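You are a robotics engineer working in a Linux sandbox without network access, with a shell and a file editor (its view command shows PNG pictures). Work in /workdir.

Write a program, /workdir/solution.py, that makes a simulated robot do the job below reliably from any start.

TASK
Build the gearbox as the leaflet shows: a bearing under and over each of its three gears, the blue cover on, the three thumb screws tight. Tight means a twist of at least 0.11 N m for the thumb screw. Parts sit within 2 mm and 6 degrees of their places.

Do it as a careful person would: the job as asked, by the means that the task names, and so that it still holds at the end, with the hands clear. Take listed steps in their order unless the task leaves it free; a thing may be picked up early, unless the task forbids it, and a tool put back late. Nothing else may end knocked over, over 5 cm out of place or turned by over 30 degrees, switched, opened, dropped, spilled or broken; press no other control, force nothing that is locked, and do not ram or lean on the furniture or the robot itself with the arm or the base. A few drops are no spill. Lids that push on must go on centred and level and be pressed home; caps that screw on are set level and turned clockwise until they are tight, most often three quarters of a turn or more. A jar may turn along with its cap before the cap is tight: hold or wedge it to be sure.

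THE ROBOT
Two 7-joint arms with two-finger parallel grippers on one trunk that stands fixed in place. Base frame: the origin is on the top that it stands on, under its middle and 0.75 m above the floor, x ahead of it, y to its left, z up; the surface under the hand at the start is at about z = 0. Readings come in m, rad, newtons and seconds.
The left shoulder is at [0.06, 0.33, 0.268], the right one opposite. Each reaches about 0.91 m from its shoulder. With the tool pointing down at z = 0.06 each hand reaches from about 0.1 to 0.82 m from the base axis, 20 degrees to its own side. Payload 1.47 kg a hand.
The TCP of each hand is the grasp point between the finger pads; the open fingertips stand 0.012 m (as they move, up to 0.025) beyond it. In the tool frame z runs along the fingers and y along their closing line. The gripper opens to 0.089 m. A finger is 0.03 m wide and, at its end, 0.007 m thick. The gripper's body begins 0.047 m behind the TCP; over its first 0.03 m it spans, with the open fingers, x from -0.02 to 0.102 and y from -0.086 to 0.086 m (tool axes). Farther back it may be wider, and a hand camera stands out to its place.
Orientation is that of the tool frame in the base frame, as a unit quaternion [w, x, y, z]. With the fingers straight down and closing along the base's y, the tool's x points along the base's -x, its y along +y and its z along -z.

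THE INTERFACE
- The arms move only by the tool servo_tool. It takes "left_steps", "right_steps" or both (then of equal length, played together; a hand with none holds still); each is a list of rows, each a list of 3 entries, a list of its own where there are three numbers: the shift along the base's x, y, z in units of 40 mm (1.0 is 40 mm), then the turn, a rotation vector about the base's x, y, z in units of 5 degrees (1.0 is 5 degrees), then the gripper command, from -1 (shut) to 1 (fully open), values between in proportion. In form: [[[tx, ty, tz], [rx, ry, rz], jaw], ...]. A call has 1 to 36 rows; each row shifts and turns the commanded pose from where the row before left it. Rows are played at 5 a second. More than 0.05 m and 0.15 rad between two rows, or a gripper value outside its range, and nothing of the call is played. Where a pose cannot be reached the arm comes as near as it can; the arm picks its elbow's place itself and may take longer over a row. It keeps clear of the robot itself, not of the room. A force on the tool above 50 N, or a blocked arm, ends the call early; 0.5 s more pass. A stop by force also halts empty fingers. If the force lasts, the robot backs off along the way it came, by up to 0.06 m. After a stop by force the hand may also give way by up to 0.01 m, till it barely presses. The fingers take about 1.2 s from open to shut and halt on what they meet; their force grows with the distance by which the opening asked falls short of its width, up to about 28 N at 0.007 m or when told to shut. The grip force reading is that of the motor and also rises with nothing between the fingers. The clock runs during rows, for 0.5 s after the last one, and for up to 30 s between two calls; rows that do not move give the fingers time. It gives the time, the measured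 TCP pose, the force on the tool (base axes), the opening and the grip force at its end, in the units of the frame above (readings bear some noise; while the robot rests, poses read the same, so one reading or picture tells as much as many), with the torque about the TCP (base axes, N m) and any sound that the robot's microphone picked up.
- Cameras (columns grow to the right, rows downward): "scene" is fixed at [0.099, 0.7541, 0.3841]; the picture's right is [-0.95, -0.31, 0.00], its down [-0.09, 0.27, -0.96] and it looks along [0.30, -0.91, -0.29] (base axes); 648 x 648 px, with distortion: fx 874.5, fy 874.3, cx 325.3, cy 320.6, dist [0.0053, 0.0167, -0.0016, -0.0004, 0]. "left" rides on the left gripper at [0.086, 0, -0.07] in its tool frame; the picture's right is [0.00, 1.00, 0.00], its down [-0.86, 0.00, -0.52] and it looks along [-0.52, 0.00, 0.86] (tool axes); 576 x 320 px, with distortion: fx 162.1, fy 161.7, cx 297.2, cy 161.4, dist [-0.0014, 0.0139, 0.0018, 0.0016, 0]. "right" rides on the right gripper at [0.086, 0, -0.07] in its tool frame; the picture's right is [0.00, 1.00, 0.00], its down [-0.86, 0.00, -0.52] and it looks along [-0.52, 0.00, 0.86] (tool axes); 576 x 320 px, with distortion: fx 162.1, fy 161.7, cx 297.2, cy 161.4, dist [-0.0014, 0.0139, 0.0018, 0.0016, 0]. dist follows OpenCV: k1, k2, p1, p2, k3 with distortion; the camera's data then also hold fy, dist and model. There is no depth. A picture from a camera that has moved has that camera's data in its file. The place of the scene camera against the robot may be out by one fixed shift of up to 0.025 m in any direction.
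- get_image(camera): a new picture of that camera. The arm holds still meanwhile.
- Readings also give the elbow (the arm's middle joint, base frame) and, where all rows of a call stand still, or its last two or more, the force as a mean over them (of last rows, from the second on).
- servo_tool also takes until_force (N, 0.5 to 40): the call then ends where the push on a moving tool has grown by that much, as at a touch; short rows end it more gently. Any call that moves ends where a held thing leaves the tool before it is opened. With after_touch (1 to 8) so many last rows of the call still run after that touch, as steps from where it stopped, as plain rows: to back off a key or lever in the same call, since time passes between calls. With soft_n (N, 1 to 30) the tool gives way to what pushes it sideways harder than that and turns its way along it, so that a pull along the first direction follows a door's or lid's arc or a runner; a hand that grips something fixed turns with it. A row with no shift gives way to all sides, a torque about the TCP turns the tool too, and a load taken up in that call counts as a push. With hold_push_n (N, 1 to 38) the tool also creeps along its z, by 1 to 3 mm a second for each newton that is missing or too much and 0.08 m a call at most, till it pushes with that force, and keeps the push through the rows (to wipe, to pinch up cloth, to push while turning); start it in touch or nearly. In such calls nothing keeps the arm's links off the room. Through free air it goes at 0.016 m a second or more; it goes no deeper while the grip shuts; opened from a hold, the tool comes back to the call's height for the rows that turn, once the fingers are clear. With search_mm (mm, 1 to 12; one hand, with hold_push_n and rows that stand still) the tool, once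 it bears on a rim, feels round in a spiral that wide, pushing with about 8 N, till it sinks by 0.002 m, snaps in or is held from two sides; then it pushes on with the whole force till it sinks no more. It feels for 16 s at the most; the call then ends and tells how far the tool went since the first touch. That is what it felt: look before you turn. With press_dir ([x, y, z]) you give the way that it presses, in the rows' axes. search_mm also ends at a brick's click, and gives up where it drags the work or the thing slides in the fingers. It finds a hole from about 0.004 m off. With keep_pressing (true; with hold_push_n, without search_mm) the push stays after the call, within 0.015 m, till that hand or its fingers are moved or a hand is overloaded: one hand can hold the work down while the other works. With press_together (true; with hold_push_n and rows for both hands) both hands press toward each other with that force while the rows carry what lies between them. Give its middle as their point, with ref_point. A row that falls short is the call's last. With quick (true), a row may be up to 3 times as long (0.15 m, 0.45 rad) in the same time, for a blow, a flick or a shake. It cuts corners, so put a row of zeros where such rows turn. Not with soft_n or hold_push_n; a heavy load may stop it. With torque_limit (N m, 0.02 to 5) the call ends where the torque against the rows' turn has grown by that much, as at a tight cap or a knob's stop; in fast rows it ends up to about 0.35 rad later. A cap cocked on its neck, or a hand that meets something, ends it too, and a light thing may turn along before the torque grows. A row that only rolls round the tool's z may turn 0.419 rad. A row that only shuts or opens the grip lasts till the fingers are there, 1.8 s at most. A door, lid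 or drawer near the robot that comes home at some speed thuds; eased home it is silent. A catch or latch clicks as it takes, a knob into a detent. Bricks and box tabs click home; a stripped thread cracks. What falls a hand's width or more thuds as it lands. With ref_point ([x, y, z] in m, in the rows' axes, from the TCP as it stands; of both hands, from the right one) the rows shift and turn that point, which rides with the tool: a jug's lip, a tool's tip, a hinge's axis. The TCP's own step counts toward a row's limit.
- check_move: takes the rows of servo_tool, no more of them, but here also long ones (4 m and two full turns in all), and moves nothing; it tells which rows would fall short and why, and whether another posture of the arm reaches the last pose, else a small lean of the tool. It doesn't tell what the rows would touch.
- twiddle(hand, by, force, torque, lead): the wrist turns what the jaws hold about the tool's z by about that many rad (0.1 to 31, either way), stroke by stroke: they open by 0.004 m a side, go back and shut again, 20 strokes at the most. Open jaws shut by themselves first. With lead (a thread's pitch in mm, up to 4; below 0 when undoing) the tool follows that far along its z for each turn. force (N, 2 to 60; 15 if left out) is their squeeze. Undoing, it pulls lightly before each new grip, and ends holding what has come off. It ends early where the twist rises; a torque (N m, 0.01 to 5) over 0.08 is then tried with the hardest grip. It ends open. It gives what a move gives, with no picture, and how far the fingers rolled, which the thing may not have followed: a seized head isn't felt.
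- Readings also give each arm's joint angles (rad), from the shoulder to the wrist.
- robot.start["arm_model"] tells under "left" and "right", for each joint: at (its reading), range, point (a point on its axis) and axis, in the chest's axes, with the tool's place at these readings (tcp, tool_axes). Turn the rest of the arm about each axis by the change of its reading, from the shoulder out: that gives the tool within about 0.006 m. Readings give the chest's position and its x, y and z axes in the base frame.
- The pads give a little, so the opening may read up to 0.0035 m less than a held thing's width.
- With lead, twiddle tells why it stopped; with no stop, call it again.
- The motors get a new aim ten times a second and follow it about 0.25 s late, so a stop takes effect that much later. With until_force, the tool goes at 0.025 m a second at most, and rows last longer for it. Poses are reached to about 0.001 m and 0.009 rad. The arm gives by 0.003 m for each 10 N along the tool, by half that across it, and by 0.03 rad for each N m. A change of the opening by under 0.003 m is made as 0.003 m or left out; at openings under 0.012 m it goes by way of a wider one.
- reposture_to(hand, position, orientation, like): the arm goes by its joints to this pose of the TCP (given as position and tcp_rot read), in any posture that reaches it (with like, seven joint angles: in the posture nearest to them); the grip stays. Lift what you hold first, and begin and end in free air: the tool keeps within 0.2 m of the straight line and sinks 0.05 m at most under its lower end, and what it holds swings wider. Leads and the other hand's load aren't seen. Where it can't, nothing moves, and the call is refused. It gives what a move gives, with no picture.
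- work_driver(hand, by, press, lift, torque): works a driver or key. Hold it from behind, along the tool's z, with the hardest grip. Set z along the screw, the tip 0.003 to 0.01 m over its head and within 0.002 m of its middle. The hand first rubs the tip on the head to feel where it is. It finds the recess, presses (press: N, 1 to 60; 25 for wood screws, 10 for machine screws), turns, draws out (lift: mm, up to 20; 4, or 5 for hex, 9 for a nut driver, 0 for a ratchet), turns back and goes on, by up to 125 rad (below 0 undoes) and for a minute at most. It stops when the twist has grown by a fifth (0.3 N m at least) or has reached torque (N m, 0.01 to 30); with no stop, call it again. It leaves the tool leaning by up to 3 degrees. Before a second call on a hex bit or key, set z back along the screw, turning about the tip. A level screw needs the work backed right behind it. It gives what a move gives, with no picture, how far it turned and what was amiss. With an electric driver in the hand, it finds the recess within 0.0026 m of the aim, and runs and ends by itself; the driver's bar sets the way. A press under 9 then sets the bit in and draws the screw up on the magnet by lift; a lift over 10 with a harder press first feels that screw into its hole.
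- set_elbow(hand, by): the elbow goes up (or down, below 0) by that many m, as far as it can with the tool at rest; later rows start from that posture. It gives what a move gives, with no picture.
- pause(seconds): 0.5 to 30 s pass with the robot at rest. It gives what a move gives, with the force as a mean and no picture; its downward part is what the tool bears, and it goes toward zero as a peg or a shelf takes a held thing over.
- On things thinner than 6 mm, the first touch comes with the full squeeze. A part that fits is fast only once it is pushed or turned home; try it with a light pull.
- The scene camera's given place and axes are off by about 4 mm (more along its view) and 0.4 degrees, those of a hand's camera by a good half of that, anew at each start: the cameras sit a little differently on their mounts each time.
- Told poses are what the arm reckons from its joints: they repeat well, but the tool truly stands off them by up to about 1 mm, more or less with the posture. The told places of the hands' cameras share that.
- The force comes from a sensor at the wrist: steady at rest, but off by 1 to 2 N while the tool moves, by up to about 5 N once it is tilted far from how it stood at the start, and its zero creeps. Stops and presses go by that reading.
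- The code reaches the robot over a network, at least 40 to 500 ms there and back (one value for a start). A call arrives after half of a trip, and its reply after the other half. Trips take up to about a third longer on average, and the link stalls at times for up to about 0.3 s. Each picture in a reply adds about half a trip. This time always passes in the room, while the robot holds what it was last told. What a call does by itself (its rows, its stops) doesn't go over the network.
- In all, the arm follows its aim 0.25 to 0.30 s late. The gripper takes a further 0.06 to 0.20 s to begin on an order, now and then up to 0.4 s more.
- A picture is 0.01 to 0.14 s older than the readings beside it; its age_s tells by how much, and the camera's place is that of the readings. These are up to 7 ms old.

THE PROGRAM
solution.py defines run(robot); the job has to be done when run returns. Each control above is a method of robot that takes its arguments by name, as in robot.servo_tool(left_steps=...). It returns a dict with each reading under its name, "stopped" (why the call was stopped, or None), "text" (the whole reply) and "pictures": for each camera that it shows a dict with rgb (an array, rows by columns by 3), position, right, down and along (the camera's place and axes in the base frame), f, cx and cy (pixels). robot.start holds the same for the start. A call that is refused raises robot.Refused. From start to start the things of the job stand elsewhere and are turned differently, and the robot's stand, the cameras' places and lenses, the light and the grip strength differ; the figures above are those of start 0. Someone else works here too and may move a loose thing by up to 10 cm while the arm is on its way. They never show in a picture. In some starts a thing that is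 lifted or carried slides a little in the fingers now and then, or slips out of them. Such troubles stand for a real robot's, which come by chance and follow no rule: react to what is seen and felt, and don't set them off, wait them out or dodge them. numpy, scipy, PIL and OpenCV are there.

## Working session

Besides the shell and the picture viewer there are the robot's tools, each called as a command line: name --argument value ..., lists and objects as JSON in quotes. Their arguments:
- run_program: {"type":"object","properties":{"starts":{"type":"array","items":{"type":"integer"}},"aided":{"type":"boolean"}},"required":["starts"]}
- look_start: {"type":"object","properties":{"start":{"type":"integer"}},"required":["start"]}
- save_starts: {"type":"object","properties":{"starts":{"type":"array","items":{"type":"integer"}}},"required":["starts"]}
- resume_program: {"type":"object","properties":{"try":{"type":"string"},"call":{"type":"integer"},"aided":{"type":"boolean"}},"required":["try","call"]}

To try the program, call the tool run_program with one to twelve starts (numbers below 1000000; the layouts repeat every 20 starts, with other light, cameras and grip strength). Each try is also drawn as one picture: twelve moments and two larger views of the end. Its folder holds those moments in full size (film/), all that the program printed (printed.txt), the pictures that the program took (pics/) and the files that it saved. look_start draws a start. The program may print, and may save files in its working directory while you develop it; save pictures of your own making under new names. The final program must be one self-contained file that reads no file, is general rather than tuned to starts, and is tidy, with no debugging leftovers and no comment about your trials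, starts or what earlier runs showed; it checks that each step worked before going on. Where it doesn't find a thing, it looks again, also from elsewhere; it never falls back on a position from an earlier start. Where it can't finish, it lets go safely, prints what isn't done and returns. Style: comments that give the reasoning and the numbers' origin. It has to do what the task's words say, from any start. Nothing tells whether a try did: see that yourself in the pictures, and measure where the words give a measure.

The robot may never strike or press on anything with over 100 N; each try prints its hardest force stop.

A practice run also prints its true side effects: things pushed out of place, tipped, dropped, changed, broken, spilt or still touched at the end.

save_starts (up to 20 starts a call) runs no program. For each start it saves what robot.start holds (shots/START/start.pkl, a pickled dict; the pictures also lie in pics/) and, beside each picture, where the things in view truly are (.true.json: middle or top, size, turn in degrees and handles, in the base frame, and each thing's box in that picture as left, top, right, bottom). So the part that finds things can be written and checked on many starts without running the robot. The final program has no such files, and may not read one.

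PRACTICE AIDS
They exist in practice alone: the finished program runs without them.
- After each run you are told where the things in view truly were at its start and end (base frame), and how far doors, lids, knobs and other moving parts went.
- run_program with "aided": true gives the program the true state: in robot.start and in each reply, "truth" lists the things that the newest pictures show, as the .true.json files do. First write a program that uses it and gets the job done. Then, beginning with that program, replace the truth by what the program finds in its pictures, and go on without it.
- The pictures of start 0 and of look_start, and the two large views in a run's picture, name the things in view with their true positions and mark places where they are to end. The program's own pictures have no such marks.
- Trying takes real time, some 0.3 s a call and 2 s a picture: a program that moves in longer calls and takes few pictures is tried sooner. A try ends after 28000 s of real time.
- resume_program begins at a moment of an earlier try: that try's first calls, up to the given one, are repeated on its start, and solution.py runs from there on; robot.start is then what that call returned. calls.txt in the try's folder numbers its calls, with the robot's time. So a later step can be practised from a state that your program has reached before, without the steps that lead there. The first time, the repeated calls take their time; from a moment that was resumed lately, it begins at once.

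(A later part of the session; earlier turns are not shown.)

```bash
cd /workdir; grep -n -B12 -A16 "SETBACK" runs/030_start228/trace.txt | grep -v seated | cut -c1-200; echo; for s in 236 238; do echo == $s; grep -E "twist|twiddle" runs/030_start$s/trace.txt | cut -c1-130; done; grep -n -B5 -A6 "SETBACK" runs/030_start238/trace.txt | grep -v seated | cut -c1-200
```

```text
163-#760 t1060 gripped 4.3 [ 0.28  0.43 -0.55] [0.3, 0.1, 0.0]
164-#776 t1086 examined thumb screw [-41.84 101.36  24.  ] [0.47 0.88 0.  ] 0.62 True moved 2.22 [770, 773, 776]
165-#776 t1086 found thumb screw 1 [-41.84 101.36  24.  ] [0.47 0.88 0.  ] 0.62
166-#792 t1109 plan thumb screw left 3.95 0 pick [-40.  21.]/62 place [ 23. -39.]/30 26.0 16 [-10.     0.    20.95]
167-#794 t1112 take thumb screw [-0.2  -0.36  0.  ] 0.53 0.62 True
168-#799 t1120 gripped 15.9 [-0.08 -0.2   0.57] [1.5, 0.2, -0.1]
169-#802 t1126 load thumb screw 15.9 [0.55 0.5 ] [-0.04  0.66  0.01] True
170-#802 t1126 housing [ 0.42  0.57 29.  ] 0.09 0.7 True
171-#808 t1134   feel probe 0 [0.75 0.44 7.53] [0.5, -0.6, 0.3] 15.9
172-#815 t1144   feel probe 1 [1.15 0.44 0.33] [0.3, -0.4, 0.2] 15.9
175:#837 t1173 SETBACK thumb screw 1 has not stayed in its place [-14.25  63.5   80.56]
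182-#904 t1254 stock [-14.25  63.5   80.56] 1 [885, 904] 
183-      thumb screw [-121.74   21.96   24.  ] [0.92 0.39 0.  ] 0.48
184-#913 t1276 examined thumb screw [-122.32   22.41   24.  ] [0.92 0.38 0.  ] 0.53 True moved 0.74 [907, 910, 913]
186-#928 t1295 examined thumb screw [-122.31   22.39   24.  ] [0.92 0.39 0.  ] 0.54 True moved 0.03 [922, 925, 928]
187-#928 t1295 found thumb screw 1 [-122.31   22.39   24.  ] [0.92 0.39 0.  ] 0.54
188-#933 t1303 plan thumb screw left 7.64 0 pick [-18.  41.]/23 place [ 23. -39.]/30 21.0 16 [-10.     0.    20.95]
189-#935 t1306 take thumb screw [-0.2  -0.08  0.  ] 0.52 0.54 True
190-#939 t1313 gripped 15.7 [ 0.44 -0.06  0.07] [-0.6, -0.2, 1.1]
191-#942 t1319 load thumb screw 15.7 [0.65 0.61] [-0.06  0.77 -0.22] True

== 236
#895 t1395 twist -0.01 3 [0.   0.01 0.01 0.01] 15.5 22.8 [0.9, 0.2, 0.9]
   #897 twiddle: fingers rolled: 18.675 | strokes: 7
#911 t1484 twist -0.02 3 [0.   0.01 0.01 0.02] 16.1 23.0 [0.1, 0.1, 0.4]
   #913 twiddle: fingers rolled: 17.767 | strokes: 8 | stopped: the twist at the wrist rose to the torque asked for
#950 t1604 twist -0.02 30 [0.1  0.11 0.11 0.11 0.12 0.13] 15.5 22.1 [1.0, 2.3, 0.7]
   #952 twiddle: fingers rolled: 0.611 | strokes: 2 | stopped: the twist at the wrist rose to the torque asked for
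#988 t1666 twist -0.02 30 [0.11 0.12 0.12 0.13 0.13 0.14] 16.1 22.7 [-0.3, 3.5, 0.7]
   #990 twiddle: fingers rolled: 0.017 | strokes: 2 | stopped: the twist at the wrist rose to the torque asked for
#1030 t1730 twist -0.02 30 [0.12 0.13 0.13 0.13 0.13 0.16] 16.1 22.8 [-0.9, 3.6, 0.6]
   #1032 twiddle: fingers rolled: 0.017 | strokes: 2 | stopped: the twist at the wrist rose to the torque asked for
#1069 t1791 twist -0.02 30 [0.09 0.1  0.1  0.1  0.11 0.11] 16.1 22.7 [-0.6, 2.8, 0.8]
   #1071 twiddle: fingers rolled: 1.606 | strokes: 4 | stopped: the twist at the wrist rose to the torque asked for
#1110 t1866 twist -0.03 30 [0.12 0.12 0.12 0.13 0.14 0.14] 16.1 23.8 [0.2, 3.0, 1.8]
#1133 t1902 twist -0.03 3 [0.   0.01 0.01 0.02] 16.1 23.0 [-0.2, 0.1, 0.8]
   #1135 twiddle: fingers rolled: 18.5 | strokes: 7
#1145 t1985 twist -0.04 3 [0.   0.01 0.02 0.02] 16.1 22.9 [-0.2, 0.0, 0.8]
   #1147 twiddle: fingers rolled: 18.5 | strokes: 7
#1184 t2098 twist -0.04 30 [0.12 0.12 0.13 0.13 0.14 0.15] 16.1 22.6 [-0.1, 1.3, 0.4]
#1208 t2135 twist -0.04 3 [0.   0.01 0.02 0.02] 15.5 22.7 [0.1, 0.1, 0.7]
   #1210 twiddle: fingers rolled: 18.675 | strokes: 7
#1224 t2224 twist -0.04 3 [0.   0.01 0.01 0.01] 15.5 22.9 [0.2, 0.0, 0.5]
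   #1226 twiddle: fingers rolled: 17.959 | strokes: 8 | stopped: the twist at the wrist rose to the torque asked for
#1269 t2352 twist -0.04 30 [0.11 0.11 0.12 0.13 0.13 0.15] 16.1 22.9 [0.5, 0.1, 0.6]
   #1271 twiddle: fingers rolled: 0.017 | strokes: 2 | stopped: the twist at the wrist rose to the torque asked for
#1311 t2416 twist -0.05 30 [0.12 0.12 0.12 0.13 0.14 0.15] 16.1 23.1 [0.2, -3.4, 2.0]
== 238
#1144 t1700 twist -0.01 3 [0.   0.   0.   0.01] 16.0 22.4 [0.5, 0.0, 0.8]
   #1146 twiddle: fingers rolled: 18.5 | strokes: 7
#1157 t1782 twist -0.03 3 [0.   0.   0.01 0.01] 15.7 22.5 [0.7, -0.2, 0.7]
   #1159 twiddle: fingers rolled: 18.5 | strokes: 7
#1198 t1891 twist -0.04 30 [0.11 0.11 0.12 0.12 0.12 0.15] 15.7 22.3 [0.8, -0.2, 0.7]
   #1200 twiddle: fingers rolled: 0.017 | strokes: 2 | stopped: the twist at the wrist rose to the torque asked for
#1242 t1953 twist -0.05 30 [0.12 0.12 0.13 0.13 0.13 0.14] 15.7 22.0 [3.6, -0.9, 0.6]
   #1244 twiddle: fingers rolled: 1.1 | strokes: 3 | stopped: the twist at the wrist rose to the torque asked for
#1280 t2016 twist -0.05 30 [0.12 0.12 0.13 0.13 0.14 0.15] 16.0 22.0 [0.9, -0.2, 0.7]
#1298 t2044 twist -0.04 3 [0.   0.   0.01 0.01] 16.0 21.6 [1.0, -0.1, 1.1]
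   #1300 twiddle: fingers rolled: 19.373 | strokes: 7
#1325 t2147 twist -0.04 3 [0.   0.   0.   0.01] 16.0 22.0 [0.8, -0.3, 0.9]
   #1327 twiddle: fingers rolled: 18.762 | strokes: 8
#1360 t2262 twist -0.04 24 [0.13 0.13 0.14 0.14 0.17 0.18] 16.0 21.7 [0.5, -0.6, 0.9]
#1391 t2304 twist -0.03 3 [0.   0.01 0.01 0.01] 16.0 21.9 [3.3, 2.3, 0.8]
   #1393 twiddle: fingers rolled: 19.373 | strokes: 7
#1411 t2394 twist -0.03 3 [0.   0.01 0.02 0.02] 16.0 22.0 [3.0, 1.8, 0.4]
   #1413 twiddle: fingers rolled: 17.802 | strokes: 8 | stopped: the twist at the wrist rose to the torque asked for
#1449 t2506 twist -0.02 30 [0.11 0.11 0.12 0.13 0.13 0.14] 16.0 22.0 [0.9, 0.2, 0.5]
   #1451 twiddle: fingers rolled: 0.017 | strokes: 2 | stopped: the twist at the wrist rose to the torque asked for
#1490 t2566 twist -0.02 30 [0.11 0.11 0.11 0.12 0.12 0.13] 15.7 21.8 [2.0, 0.2, 0.6]
   #1492 twiddle: fingers rolled: 0.017 | strokes: 2 | stopped: the twist at the wrist rose to the torque asked for
#1531 t2623 twist -0.01 30 [0.11 0.11 0.11 0.12 0.12 0.14] 15.7 21.8 [1.0, -0.1, 0.4]
   #1533 twiddle: fingers rolled: 0.017 | strokes: 2 | stopped: the twist at the wrist rose to the torque asked for
#1576 t2684 twist -0.01 30 [0.12 0.12 0.12 0.13 0.13 0.13] 15.7 21.4 [0.8, 0.0, 0.7]
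   #1578 twiddle: fingers rolled: 1.623 | strokes: 4 | stopped: the twist at the wrist rose to the torque asked for
#1602 t2736 twist -0.01 18 [0.12 0.12 0.13 0.13 0.15 0.15] 16.0 21.9 [3.8, 2.7, 0.4]
177-#854 t1276 gripped 4.5 [-0.23  0.4   0.24] [-0.9, 0.8, 1.0]
178-#870 t1299 examined thumb screw [40.59 99.56 24.  ] [0.5  0.87 0.  ] 0.55 True moved 0.1 [864, 867, 870]
179-#870 t1299 found thumb screw 1 [40.59 99.56 24.  ] [0.5  0.87 0.  ] 0.55
180-#884 t1321 plan thumb screw left 3.7 0 pick [-39.  23.]/60 place [ 23. -39.]/30 26.0 16 [-10.     0.    20.95]
181-#886 t1324 take thumb screw [-0.38 -0.22  0.  ] 0.02 0.55 True
182:#886 t1324 SETBACK the thumb screw has moved [ 49.79 118.31  68.26]
184-#901 t1344 examined thumb screw [ 40.59 100.27  24.  ] [0.48 0.88 0.  ] 0.0 False moved 0.7 [895, 898, 901]
185-#919 t1363 stock [40.59 99.56 24.  ] 1 [904, 919] 
186-      thumb screw [104.07  33.07  24.  ] [-0.36  0.93  0.  ] 0.58
187-#928 t1379 examined thumb screw [104.35  32.8   24.  ] [-0.36  0.93  0.  ] 0.53 True moved 0.38 [922, 925, 928]
188-#928 t1379 found thumb screw 1 [104.35  32.8   24.  ] [-0.36  0.93  0.  ] 0.53
--
207-#1020 t1518 examined thumb screw [ 33.8  267.42  16.26] [ 0.26  0.84 -0.47] 0.62 True moved 0.77 [1014, 1017, 1020]
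208-#1020 t1518 found thumb screw 3 [ 33.8  267.42  16.26] [ 0.26  0.84 -0.47] 0.62
209-#1029 t1534 plan thumb screw left 3.8 0 pick [-26.   8.]/-107 place [0. 0.]/-120 14.0 4 [10.    0.   23.51]
210-#1031 t1537 take thumb screw [0.27 0.96 0.  ] 0.64 0.62 True
211-#1038 t1547 gripped 0.0 [-0.4   0.8   0.81] [0.4, 0.0, 1.4]
212:#1040 t1550 SETBACK the fingers did not close on the thumb screw as they should [ 31.82 261.8   64.06]
215-#1069 t1585 examined thumb screw [ 31.96 267.97  16.45] [ 0.27  0.83 -0.49] 0.65 True moved 1.92 [1063, 1066, 1069]
216-#1069 t1585 found thumb screw 3 [ 31.96 267.97  16.45] [ 0.27  0.83 -0.49] 0.65
217-#1079 t1603 plan thumb screw left 4.42 0 pick [ 1. -0.]/72 place [13. -8.]/60 26.0 16 [ 7.    0.   19.45]
218-#1081 t1605 take thumb screw [-0.34  0.03  0.  ] 0.84 0.65 True
```

```bash
cd /workdir && cat build.sh && wc -l src/* && ls runs | tail -20 && cat wrap.py && cat exp/parts.py
```

```text
#!/bin/bash
# build.sh [exp/file.py]  -> solution.py (with the dev wrapper if an experiment is named)
cd /workdir
if [ -n "$1" ]; then cat src/*.py wrap.py "$1" > solution.py; else cat src/*.py > solution.py; fi
python3 -c "import ast;ast.parse(open('solution.py').read())" && wc -l solution.py
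   123 src/10_geometry.py
   193 src/20_shapes.py
   256 src/30_vision.py
    97 src/40_room.py
   303 src/50_arm.py
   227 src/60_finding.py
    89 src/65_grips.py
   256 src/70_bench.py
   323 src/80_handling.py
   329 src/90_job.py
  2196 total
025_start206
025_start207
025_start208
026_start209
026_start211
026_start213
026_start214
026_start215
026_start216
026_start217
027_start208
028_start208
029_start208
030_start219
030_start227
030_start228
030_start231
030_start232
030_start236
030_start238

# ======================= development wrapper (not part of the final program)
import pickle as _pk, time as _tm, traceback as _tb
np.set_printoptions(suppress=True, precision=2, linewidth=220)
LOG = dict(views=[], notes=[], calls=[])
class _Robot:
    def __init__(s, r): s._r = r; s.start = r.start; s.Refused = r.Refused; s.n = 0; s.t = 0; s.wall = {}; s.base = 0
    def __getattr__(s, name):
        f = getattr(s._r, name)
        def call(**kw):
            t0 = _tm.time(); out = f(**kw); s.n += 1
            s.wall[name] = s.wall.get(name, 0) + _tm.time() - t0
            s.t = out.get('time', s.t)
            if 'truth' in out and name == 'get_image': LOG.setdefault('truth', {})[s.n + s.base] = out['truth']
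            if name != 'get_image': LOG['calls'].append(dict(n=s.n + s.base, name=name, kw=kw, text=out['text'] if name == 'check_move' else None, out={k: v for k, v in out.items() if k not in ('pictures', 'truth', 'text')}))
            ex = [l for l in out['text'].split('\n') if not l.startswith(('left', 'right', 'chest', 'time', 'head pan', 'stops so far') + tuple(SEEN))] if name not in ('get_image', 'check_move') else []
            ex = [l.replace("the force on the tool changed by as much as was asked; the commanded pose now lies on the row's line, as far along as the tool got", 'TOUCH') for l in ex]
            SEEN.update(l for l in ex if l.startswith('hardest'))
            if ex and ex != ['x'] and not (len(ex) == 1 and 'TOUCH' in ex[0]): print('   #%d %s:' % (s.n + s.base, name), ' | '.join(ex)[:500], file=TR, flush=True)
            return out
        return call
SEEN = set()
TR = open('trace.txt', 'w')
def say(*a): print('#%d t%.0f' % (ROBOT.n + ROBOT.base, ROBOT.t), *a, file=TR, flush=True)
_snap = Arm.snap
_last = []
def _flush():
    for v in _last:
        LOG['views'].append(dict(call=v.call, side=v.side, opening=v.opening, p=v.pose.p, R=v.pose.R, p0=v.before.p, R0=v.before.R, mp=v.mount.p, mR=v.mount.R, reg=v.registered, tag=getattr(v, 'tag', ''),
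                focal=v.focal, centre=v.centre, lens=v.lens, free=cv2.imencode('.png', (v.free * 255).astype(np.uint8))[1].tobytes()))
    _last.clear()
def _logged_snap(arm):
    _flush()
    v = _snap(arm); v.call = ROBOT.n + ROBOT.base; v.side = arm.side; v.opening = arm.opening; v.before = v.pose; v.mount = arm.mount
    _last.append(v); return v
Arm.snap = _logged_snap
def dump():
    _flush(); _pk.dump(LOG, open('log.pkl', 'wb'))
def wrapped(main):
    def run(robot):
        global ROBOT
        ROBOT = _Robot(robot); t0 = _tm.time()
        try: main(ROBOT)
        except Exception as e: _tb.print_exc(file=TR); TR.flush(); print('EXC', repr(e)[:150])
        finally:
            dump(); print('calls', ROBOT.n, 'sim', ROBOT.t, 'wall %.0f' % (_tm.time() - t0), 'cpu %.0f' % _tm.process_time(), {k: round(v) for k, v in ROBOT.wall.items()})
    return run
def _f(x): return round(float(x), 2) if isinstance(x, (float, np.floating)) else '%s/%.0f' % (np.degrees(x[0][:2]).round(), x[1]) if isinstance(x, tuple) and len(x) == 2 and isinstance(x[0], np.ndarray) else x
def trace(*a): say(*map(_f, a))
_SH = {s.name: s for s in KIT + [LOWER_HALF]}
ALL = STEPS + SCREW_STEPS
def _P(p): return (p.p, p.R)
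def _T(t): return t and (t.shape.name, _P(t.pose), t.score)
def _U(t): return t and Thing(_SH[t[0]], Pose(*t[1]), t[2])
def checkpoint(b, k):
    LOG['notes'].append(dict(k=k, call=ROBOT.n + getattr(ROBOT, 'base', 0), busy=b.busy.side, housing=_T(b.housing), loose=[_T(t) for t in b.loose], done=[ALL.index(s) for s in b.done], unfound=b.unfound,
        arms=[dict(frame=_P(a.frame), mount=_P(a.mount), foot=a.foot, error=a.error, height_error=a.height_error, asked=a.asked, load=_T(a.load), reply={k: v for k, v in a.reply.items() if k not in ('pictures', 'truth', 'arm_model')}) for a in b.arms]))
    say('=== checkpoint', k); dump()
def restore(robot, run, k):
    c = [n for n in _pk.load(open('/workdir/runs/%s/log.pkl' % run, 'rb'))['notes'] if n['k'] == k][-1]
    robot.start = _pk.load(open('/workdir/shots/0/start.pkl', 'rb')); robot.base = c['call']
    b = Bench(robot); b.housing = _U(c['housing']); b.loose = [_U(t) for t in c['loose']]; b.done = [ALL[i] for i in c.get('done', range(len(c.get('built', []))))]
    for a, d in zip(b.arms, c['arms']):
        a.frame, a.mount, a.error, a.asked, a.load = Pose(*d["frame"]), Pose(*d["mount"]), d['error'], d['asked'], _U(d['load']); a.read(d['reply']); a.height_error = d.get('height_error', 0.0)
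        if a.side == c['busy']: b.busy = a
    return b
import os as _os
TIGHTEN = None
_advance, _tighten, _prepare, _run = advance, tighten, Bench.prepare, run
_seen_k = set()
def advance(b, step):
    if step not in _seen_k: checkpoint(b, ALL.index(step)); _seen_k.add(step)
    _advance(b, step)
def tighten(b, step):
    checkpoint(b, 3 + ALL.index(step))
    if TIGHTEN is None or ALL.index(step) in TIGHTEN: _tighten(b, step)
def prepare(b):
    trace(_os.getcwd())
    _prepare(b)
    trace('MISSING', [s.name for s in b.missing()])
Bench.prepare = prepare
run = wrapped(_run)
```

```bash
cd /workdir && cat src/10_geometry.py src/20_shapes.py
```

```text
"""Builds the gearbox in the order of its leaflet.

The cutting mat on the parts board carries a 10 mm grid.  Every hand picture is registered to
that grid, so the camera, the hand and the parts are all known in one frame, the board's, free
of the errors of the camera mount and of the arm.  Parts are found by fitting their outlines
to several pictures.  They are put in by feel, and each is checked in place before the next.

Lengths are in mm and angles in degrees.  The board's frame has its origin under the board's
middle at table level, x toward the leaflet, y to the robot's left and z up.
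"""
import copy
import functools
import itertools
import re

import cv2
import numpy as np
from scipy import ndimage
from scipy.spatial import ConvexHull
from scipy.spatial.transform import Rotation

X, Y, Z = np.eye(3)
HAND_DOWN = np.diag([-1.0, 1.0, -1.0])  # fingers down, closing along y, camera toward -x


class Setback(Exception):
    """An attempt did not work out; the step may be tried again."""


class Stuck(Exception):
    """The job cannot be carried on."""


# ------------------------------------------------------------------------------- geometry

def unit(v):
    return v / np.maximum(np.linalg.norm(v, axis=-1, keepdims=True), 1e-9)


def turn(axis, degrees):
    return Rotation.from_rotvec(np.multiply.outer(np.radians(degrees), axis)).as_matrix()


def rotation_vector(R):
    return Rotation.from_matrix(R).as_rotvec()


def angle_between(a, b):
    return np.degrees(np.arccos(np.clip(unit(a) @ unit(b), -1, 1)))


def swing(a, b):
    """The shortest rotation that takes direction a to direction b."""
    normal = np.cross(a, b)
    if np.linalg.norm(normal) < 1e-6:
        normal = np.cross(a, X if abs(a[0]) < 0.9 else Y)
    return turn(unit(normal), angle_between(a, b))


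def wrap(degrees):
    return (degrees + 180) % 360 - 180


def bearing_of(v):
    return np.degrees(np.arctan2(v[1], v[0]))


def on_circle(degrees):
    a = np.radians(degrees)
    return np.stack([np.cos(a), np.sin(a), 0 * a], -1)


class Pose:
    """A frame's origin p and axes R (as columns).  Calling it maps points out of the frame."""

    def __init__(self, p=(0, 0, 0), R=None):
        self.p = np.array(p, float)
        self.R = np.eye(3) if R is None else np.array(R, float)

    def __call__(self, points):
        return np.asarray(points) @ self.R.T + self.p

    def __matmul__(self, other):
        return Pose(self(other.p), self.R @ other.R)

    def inverse(self):
        return Pose(-self.p @ self.R, self.R.T)

    def moved(self, by):
        return Pose(self.p + by, self.R)

    def nudged(self, step):
        """Shifted by step[:3] and turned about its origin by step[3:] (radians)."""
        return Pose(self.p + step[:3], Rotation.from_rotvec(step[3:]).as_matrix() @ self.R)

    def step_from(self, other):
        return np.r_[self.p - other.p, rotation_vector(self.R @ other.R.T)]

    @property
    def axis(self):
        return self.R[:, 2]


def stiffness(shift, tilt, axes=np.eye(3)):
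    """Information matrix of a pose known to so many mm and degrees along and about `axes`."""
    sigma = np.r_[np.broadcast_to(shift, 3), np.radians(np.broadcast_to(tilt, 3))]
    frame = np.kron(np.eye(2), axes)
    return frame @ np.diag(sigma ** -2.0) @ frame.T


def robust_step(J, miss, weight, prior, off_prior, scale):
    """Least squares step for J @ step = miss in which misses beyond `scale` count for little."""
    step = np.zeros(6)
    for softness in (3, 2, 1.4, 1, 1):
        w = weight / (1 + ((miss - J @ step) / (scale * softness)) ** 2) ** 2
        step = np.linalg.solve((J.T * w) @ J + prior, (J.T * w) @ miss - prior @ off_prior)
    return step


def peak_offset(left, middle, right):
    """Where a parabola through three samples peaks, in samples from the middle one."""
    return np.clip(0.5 * (left - right) / np.minimum(left - 2 * middle + right, -1e-9), -1, 1)


# --------------------------------------------------------------- the kit and the gripper
# All sizes are those of the kit itself, measured against the mat's grid.

MAT = 16.0                               # height of the board's top
BOARD_HALF = np.array([140.0, 260.0])
DIFF_SEAT, IDLER_SEAT, TOP_SEAT = (0, 28), (0, -11), (0, -35)
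BOSSES = [(0, 66), (-33, -30), (33, -30)]
FLOOR, POCKET_RIM, WALL_RIM = 19.0, 23.0, 29.0
SMALL_POSTS = [(-25, -125), (-85, -125), (-25, -175), (-85, -175)]
LARGE_POSTS = [(-85, 130), (-85, 190)]
POST_TOP = 24.0                          # where a bearing rests on its post
SLEEVES, SLEEVE_TOP = [(-95, -55), (-95, 0), (-95, 55)], 30.0


def resting_tilts(steps):
    """On level ground a round part rests on a side of its profile's hull that lies under its centre of mass."""
    radius, low, high = steps.T
    centre = np.average((low + high) / 2, weights=radius ** 2 * (high - low))
    hull = ConvexHull([(side * r, h - centre) for r, *ends in steps for h in ends for side in (-1, 1)])
    a, b = hull.points[hull.simplices.T]
    stable = np.sum(a * (b - a), 1) * np.sum(b * (b - a), 1) < 0
    return sorted(set(np.round(np.degrees(np.arccos(-hull.equations[stable, 1])), 1)))


class Turned:
    """A part that is round about its z axis, with its origin at the middle of its lower end.

    steps are its cylinders (radius, from, to), and bore is the radius of a hole through them;
    rings are further circles on its end faces (radius, height, +1 if facing up).  The underside
    of a polished shaft or head mirrors the ground, so that no edge shows there.
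    """

    def __init__(self, name, steps, bore=0, rings=(), polished=False):
        self.name, self.steps, self.bore, self.polished = name, np.array(steps, float), bore, polished
        self.reversible = len(steps) == 1
        self.length, self.radius = self.steps[:, 2].max(), self.steps[:, 0].max()
        self.middle = Z * self.length / 2
        self.rests = resting_tilts(self.steps)
        circles = [(r, h, 0) for r, *ends in steps for h in ends] + list(rings)
        circles += [(bore, self.steps[0, 1], -1), (bore, self.length, 1)] if bore else []
        rows = []
        for r, h, facing in circles:
            count = 2 * max(4, int(np.pi * r / 2.2))
            rows += [(r, a, h, facing) for a in (np.arange(count) + 0.5) * 2 * np.pi / count]
        self.circle_count = len(rows)
        for r, low, high in steps:
            heights = np.linspace(low + 1, high - 1, max(2, int((high - low) / 2.2)))
            rows += [(r, side, h, 0) for side in (-1, 1) for h in heights]
        self.marks = np.array(rows).T
        self.blocks = [np.concatenate([on_circle(np.arange(0, 360, 22.5)) * r + Z * h for h in ends])
                       for r, *ends in steps]
        self.skin = np.concatenate([on_circle(np.arange(0, 360, 90 / np.ceil(r / 2))) * r + Z * h
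                                    for r, low, high in steps
                                    for h in np.linspace(low, high, int((high - low) / 4) + 2)])
        # Points just under its outer and its inner surface.
        out = unit(self.skin * (1, 1, 0))
        self.flesh = np.r_[self.skin - 1.2 * out, (self.skin * Z + (bore + 1.2) * out)[:len(out) * bool(bore)]]

    def contains(self, points, margin):
        """Which of the points lie in its material, if that is grown by `margin`."""
        r, h = np.hypot(points[:, 0], points[:, 1])[:, None], points[:, 2:]
        radius, low, high = self.steps.T
        hollow = r < self.bore - margin * bool(self.bore)
        return np.any((r < radius + margin) & (h > low - margin) & (h < high + margin) & ~hollow, 1)

    def outline(self, p, R, eye):
        """Edge points, their tangents and whether `eye` sees them, for a stack of poses."""
        r, a, h, facing = self.marks
        axis = R[:, :, 2]
        eye_h = np.sum((eye - p) * axis, 1)[:, None]
        across = eye - p - eye_h * axis
        eye_r = np.linalg.norm(across, axis=1)[:, None] + 1e-6
        frame = np.stack([unit(across), np.cross(axis, unit(across)), axis], 1)
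        flank = np.arange(len(r)) >= self.circle_count
        a = np.where(flank, a * np.arccos(np.minimum(r / eye_r, 1)), a)
        x, y = r * np.cos(a), r * np.sin(a)
        seen = (facing * (eye_h - h) >= 0) & (~flank | (eye_r > r))
        if self.polished:
            seen &= flank | (r > 9) | (x * frame[:, 0, 2:] + y * frame[:, 1, 2:] > -0.2 * r)
        dx, dy, dh = eye_r - x, -y, eye_h - h + 1e-6
        square = dx * dx + dy * dy + 1e-9
        nearest = -(x * dx + y * dy) / square
        for radius, low, high in self.steps + (-0.15, 0.15, -0.15):
            # The line of sight is inside this cylinder from `enter` to `leave`.
            half = np.sqrt(np.maximum(nearest ** 2 - (x * x + y * y - radius ** 2) / square, 0))
            ends = (low - h) / dh, (high - h) / dh
            enter = np.maximum(np.maximum(nearest - half, np.minimum(*ends)), 0)
            leave = np.minimum(nearest + half, np.maximum(*ends))
            seen &= leave <= enter
        tangent = np.where(flank[:, None], Z, np.stack([-np.sin(a), np.cos(a), 0 * a], -1))
        return np.stack([x, y, h + 0 * x], -1) @ frame + p[:, None], tangent @ frame, seen


class Casing:
    """A part that is not round: loops of edges that face up, and the convex blocks it is made of."""

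    reversible, rests = False, [0.0]

    def __init__(self, name, loops, blocks, middle):
        self.name, self.blocks, self.middle = name, blocks, np.array(middle, float)
        self.skin = np.concatenate([(block * t + np.roll(block, 1, 0) * (1 - t))
                                    for block in blocks for t in (0.25, 0.5, 0.75, 1)])
        self.flesh = self.skin
        points, tangents = [], []
        for loop in loops:
            for a, b in zip(loop, np.roll(loop, -1, 0)):
                count = max(1, round(np.linalg.norm(b - a) / 2.5))
                points += [a + (b - a) * (i + 0.5) / count for i in range(count)]
                tangents += [unit(b - a)] * count
        self.points, self.tangents = np.array(points), np.array(tangents)

    def outline(self, p, R, eye):
        points = self.points @ R.transpose(0, 2, 1) + p[:, None]
        seen = np.sum((eye - points) * R[:, None, :, 2], -1) > 0
        return points, self.tangents @ R.transpose(0, 2, 1), seen


def ring(x, y, radius, z):
    """A polygon whose sides touch the circle, so that their middles lie on it."""
    count = max(10, int(radius * 2.5))
    return on_circle(np.arange(count) * 360 / count) * radius / np.cos(np.pi / count) + (x, y, z)


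def wall(inset, z):
    """The housing's outline: two halves of sixteen-sided figures round the outer gears."""
    half = on_circle(np.linspace(0, 180, 9))
    return np.r_[half * (31 - inset) + (*DIFF_SEAT, z), -half * (25 - inset) + (*TOP_SEAT, z)]


def box(x0, x1, y0, y1, z0, z1, spacing=np.inf):
    """Points on a box's faces; without a spacing, its corners."""
    ticks = [np.linspace(a, b, 2 + int(abs(b - a) / spacing)) for a, b in ((x0, x1), (y0, y1), (z0, z1))]
    points = np.array(list(itertools.product(*ticks)))
    return points[np.any((points == (x0, y0, z0)) | (points == (x1, y1, z1)), 1)]


def on_faces(radii, low, high):
    return [(radius, height, facing) for radius in radii for height, facing in ((low, -1), (high, 1))]


SMALL_BEARING = Turned("small bearing", [(9.5, 0, 7)], 5, on_faces((6.6, 8), 0, 7))
LARGE_BEARING = Turned("large bearing", [(12, 0, 7)], 7.5, on_faces((9.1, 10.4), 0, 7))
IDLER_SHAFT = Turned("idler shaft", [(4.7, 0, 23.7)], polished=True)
IDLER_GEAR = Turned("idler gear", [(14.4, 0, 10)], 4.9, on_faces((12.6,), 0, 10))
DIFF_GEAR = Turned("differential gear", [(7.2, 0, 7), (25.5, 7, 17), (7.2, 17, 32.7)])
TOP_SHAFT = Turned("top shaft", [(4.7, 0, 7), (10.5, 7, 17), (4.7, 17, 29), (3.2, 29, 43.6)],
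                   rings=on_faces((8.5,), 7, 17), polished=True)
SCREW = Turned("thumb screw", [(2, 0, 26), (8, 26, 36)], polished=True)

LOWER_HALF = Casing(
    "lower half",
    [wall(0, WALL_RIM), wall(2.5, WALL_RIM)]
    + [ring(*b, r, z) for b in BOSSES for r, z in ((6.25, WALL_RIM), (2.5, WALL_RIM - 0.8))],
    [np.r_[wall(0, MAT), wall(0, POCKET_RIM)]]
    + [np.concatenate([wall(inset, z)[[i - 1, i]] for inset in (0, 2.5) for z in (MAT, WALL_RIM)])
       for i in range(18)]
    + [np.r_[ring(*b, 6.25, MAT), ring(*b, 6.25, WALL_RIM)] for b in BOSSES],
    (0, 6, WALL_RIM))

PLANK = box(-BOARD_HALF[0], BOARD_HALF[0], -BOARD_HALF[1], BOARD_HALF[1], 0, MAT)
BOARD = Casing("board", [PLANK[[0, 2, 6, 4]], PLANK[[1, 3, 7, 5]]], [PLANK], (0, 0, MAT))

COVER_TOP = 17.5
HANDLE = (-7, 7, -7.5, 10, COVER_TOP, 32)
COVER = Casing(
    "cover",
    [wall(0, COVER_TOP), ring(*DIFF_SEAT, 7.8, COVER_TOP), ring(*TOP_SEAT, 5.2, COVER_TOP),
     box(*HANDLE)[[1, 3, 7, 5]]] + [ring(*b, 6.4, COVER_TOP) for b in BOSSES],
    [np.r_[wall(0, 0), wall(0, COVER_TOP)], box(*HANDLE)]
    + [np.r_[ring(*b, 6.4, 0), ring(*b, 6.4, COVER_TOP)] for b in BOSSES],
    (0, 6, COVER_TOP))


def fingertip(opening):
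    """How far the fingertips stand beyond the TCP: they swing on 55 mm links."""
    return np.sqrt(55 ** 2 - (opening / 2 - 9) ** 2) - 30.04


def finger_boxes(opening):
    """Each finger's pad and the rib on its back, in the tool frame."""
    tip, half = fingertip(opening), opening / 2
    return [(-width, width, side * half, side * (half + thick), tip - 38, tip - short)
            for side in (-1, 1) for width, thick, short in ((15, 7, 0), (6, 13, 8))]


def hand_boxes(opening):
    """The fingers' links, the gripper's body, the camera and the wrist, in the tool frame."""
    tip, half = fingertip(opening), opening / 2
    links = [(-15, 15, side * inner, side * (half + reach), -60, tip - short)
             for side in (-1, 1) for inner, reach, short in ((half, 20, 32), (10, 41, 56))]
    return links + [(-22, 22, -45, 45, -77, -47), (-38, 38, -52, 52, -160, -70),
                    (38, 104, -22, 22, -110, -57), (-60, 60, -60, 60, -300, -160)]
```

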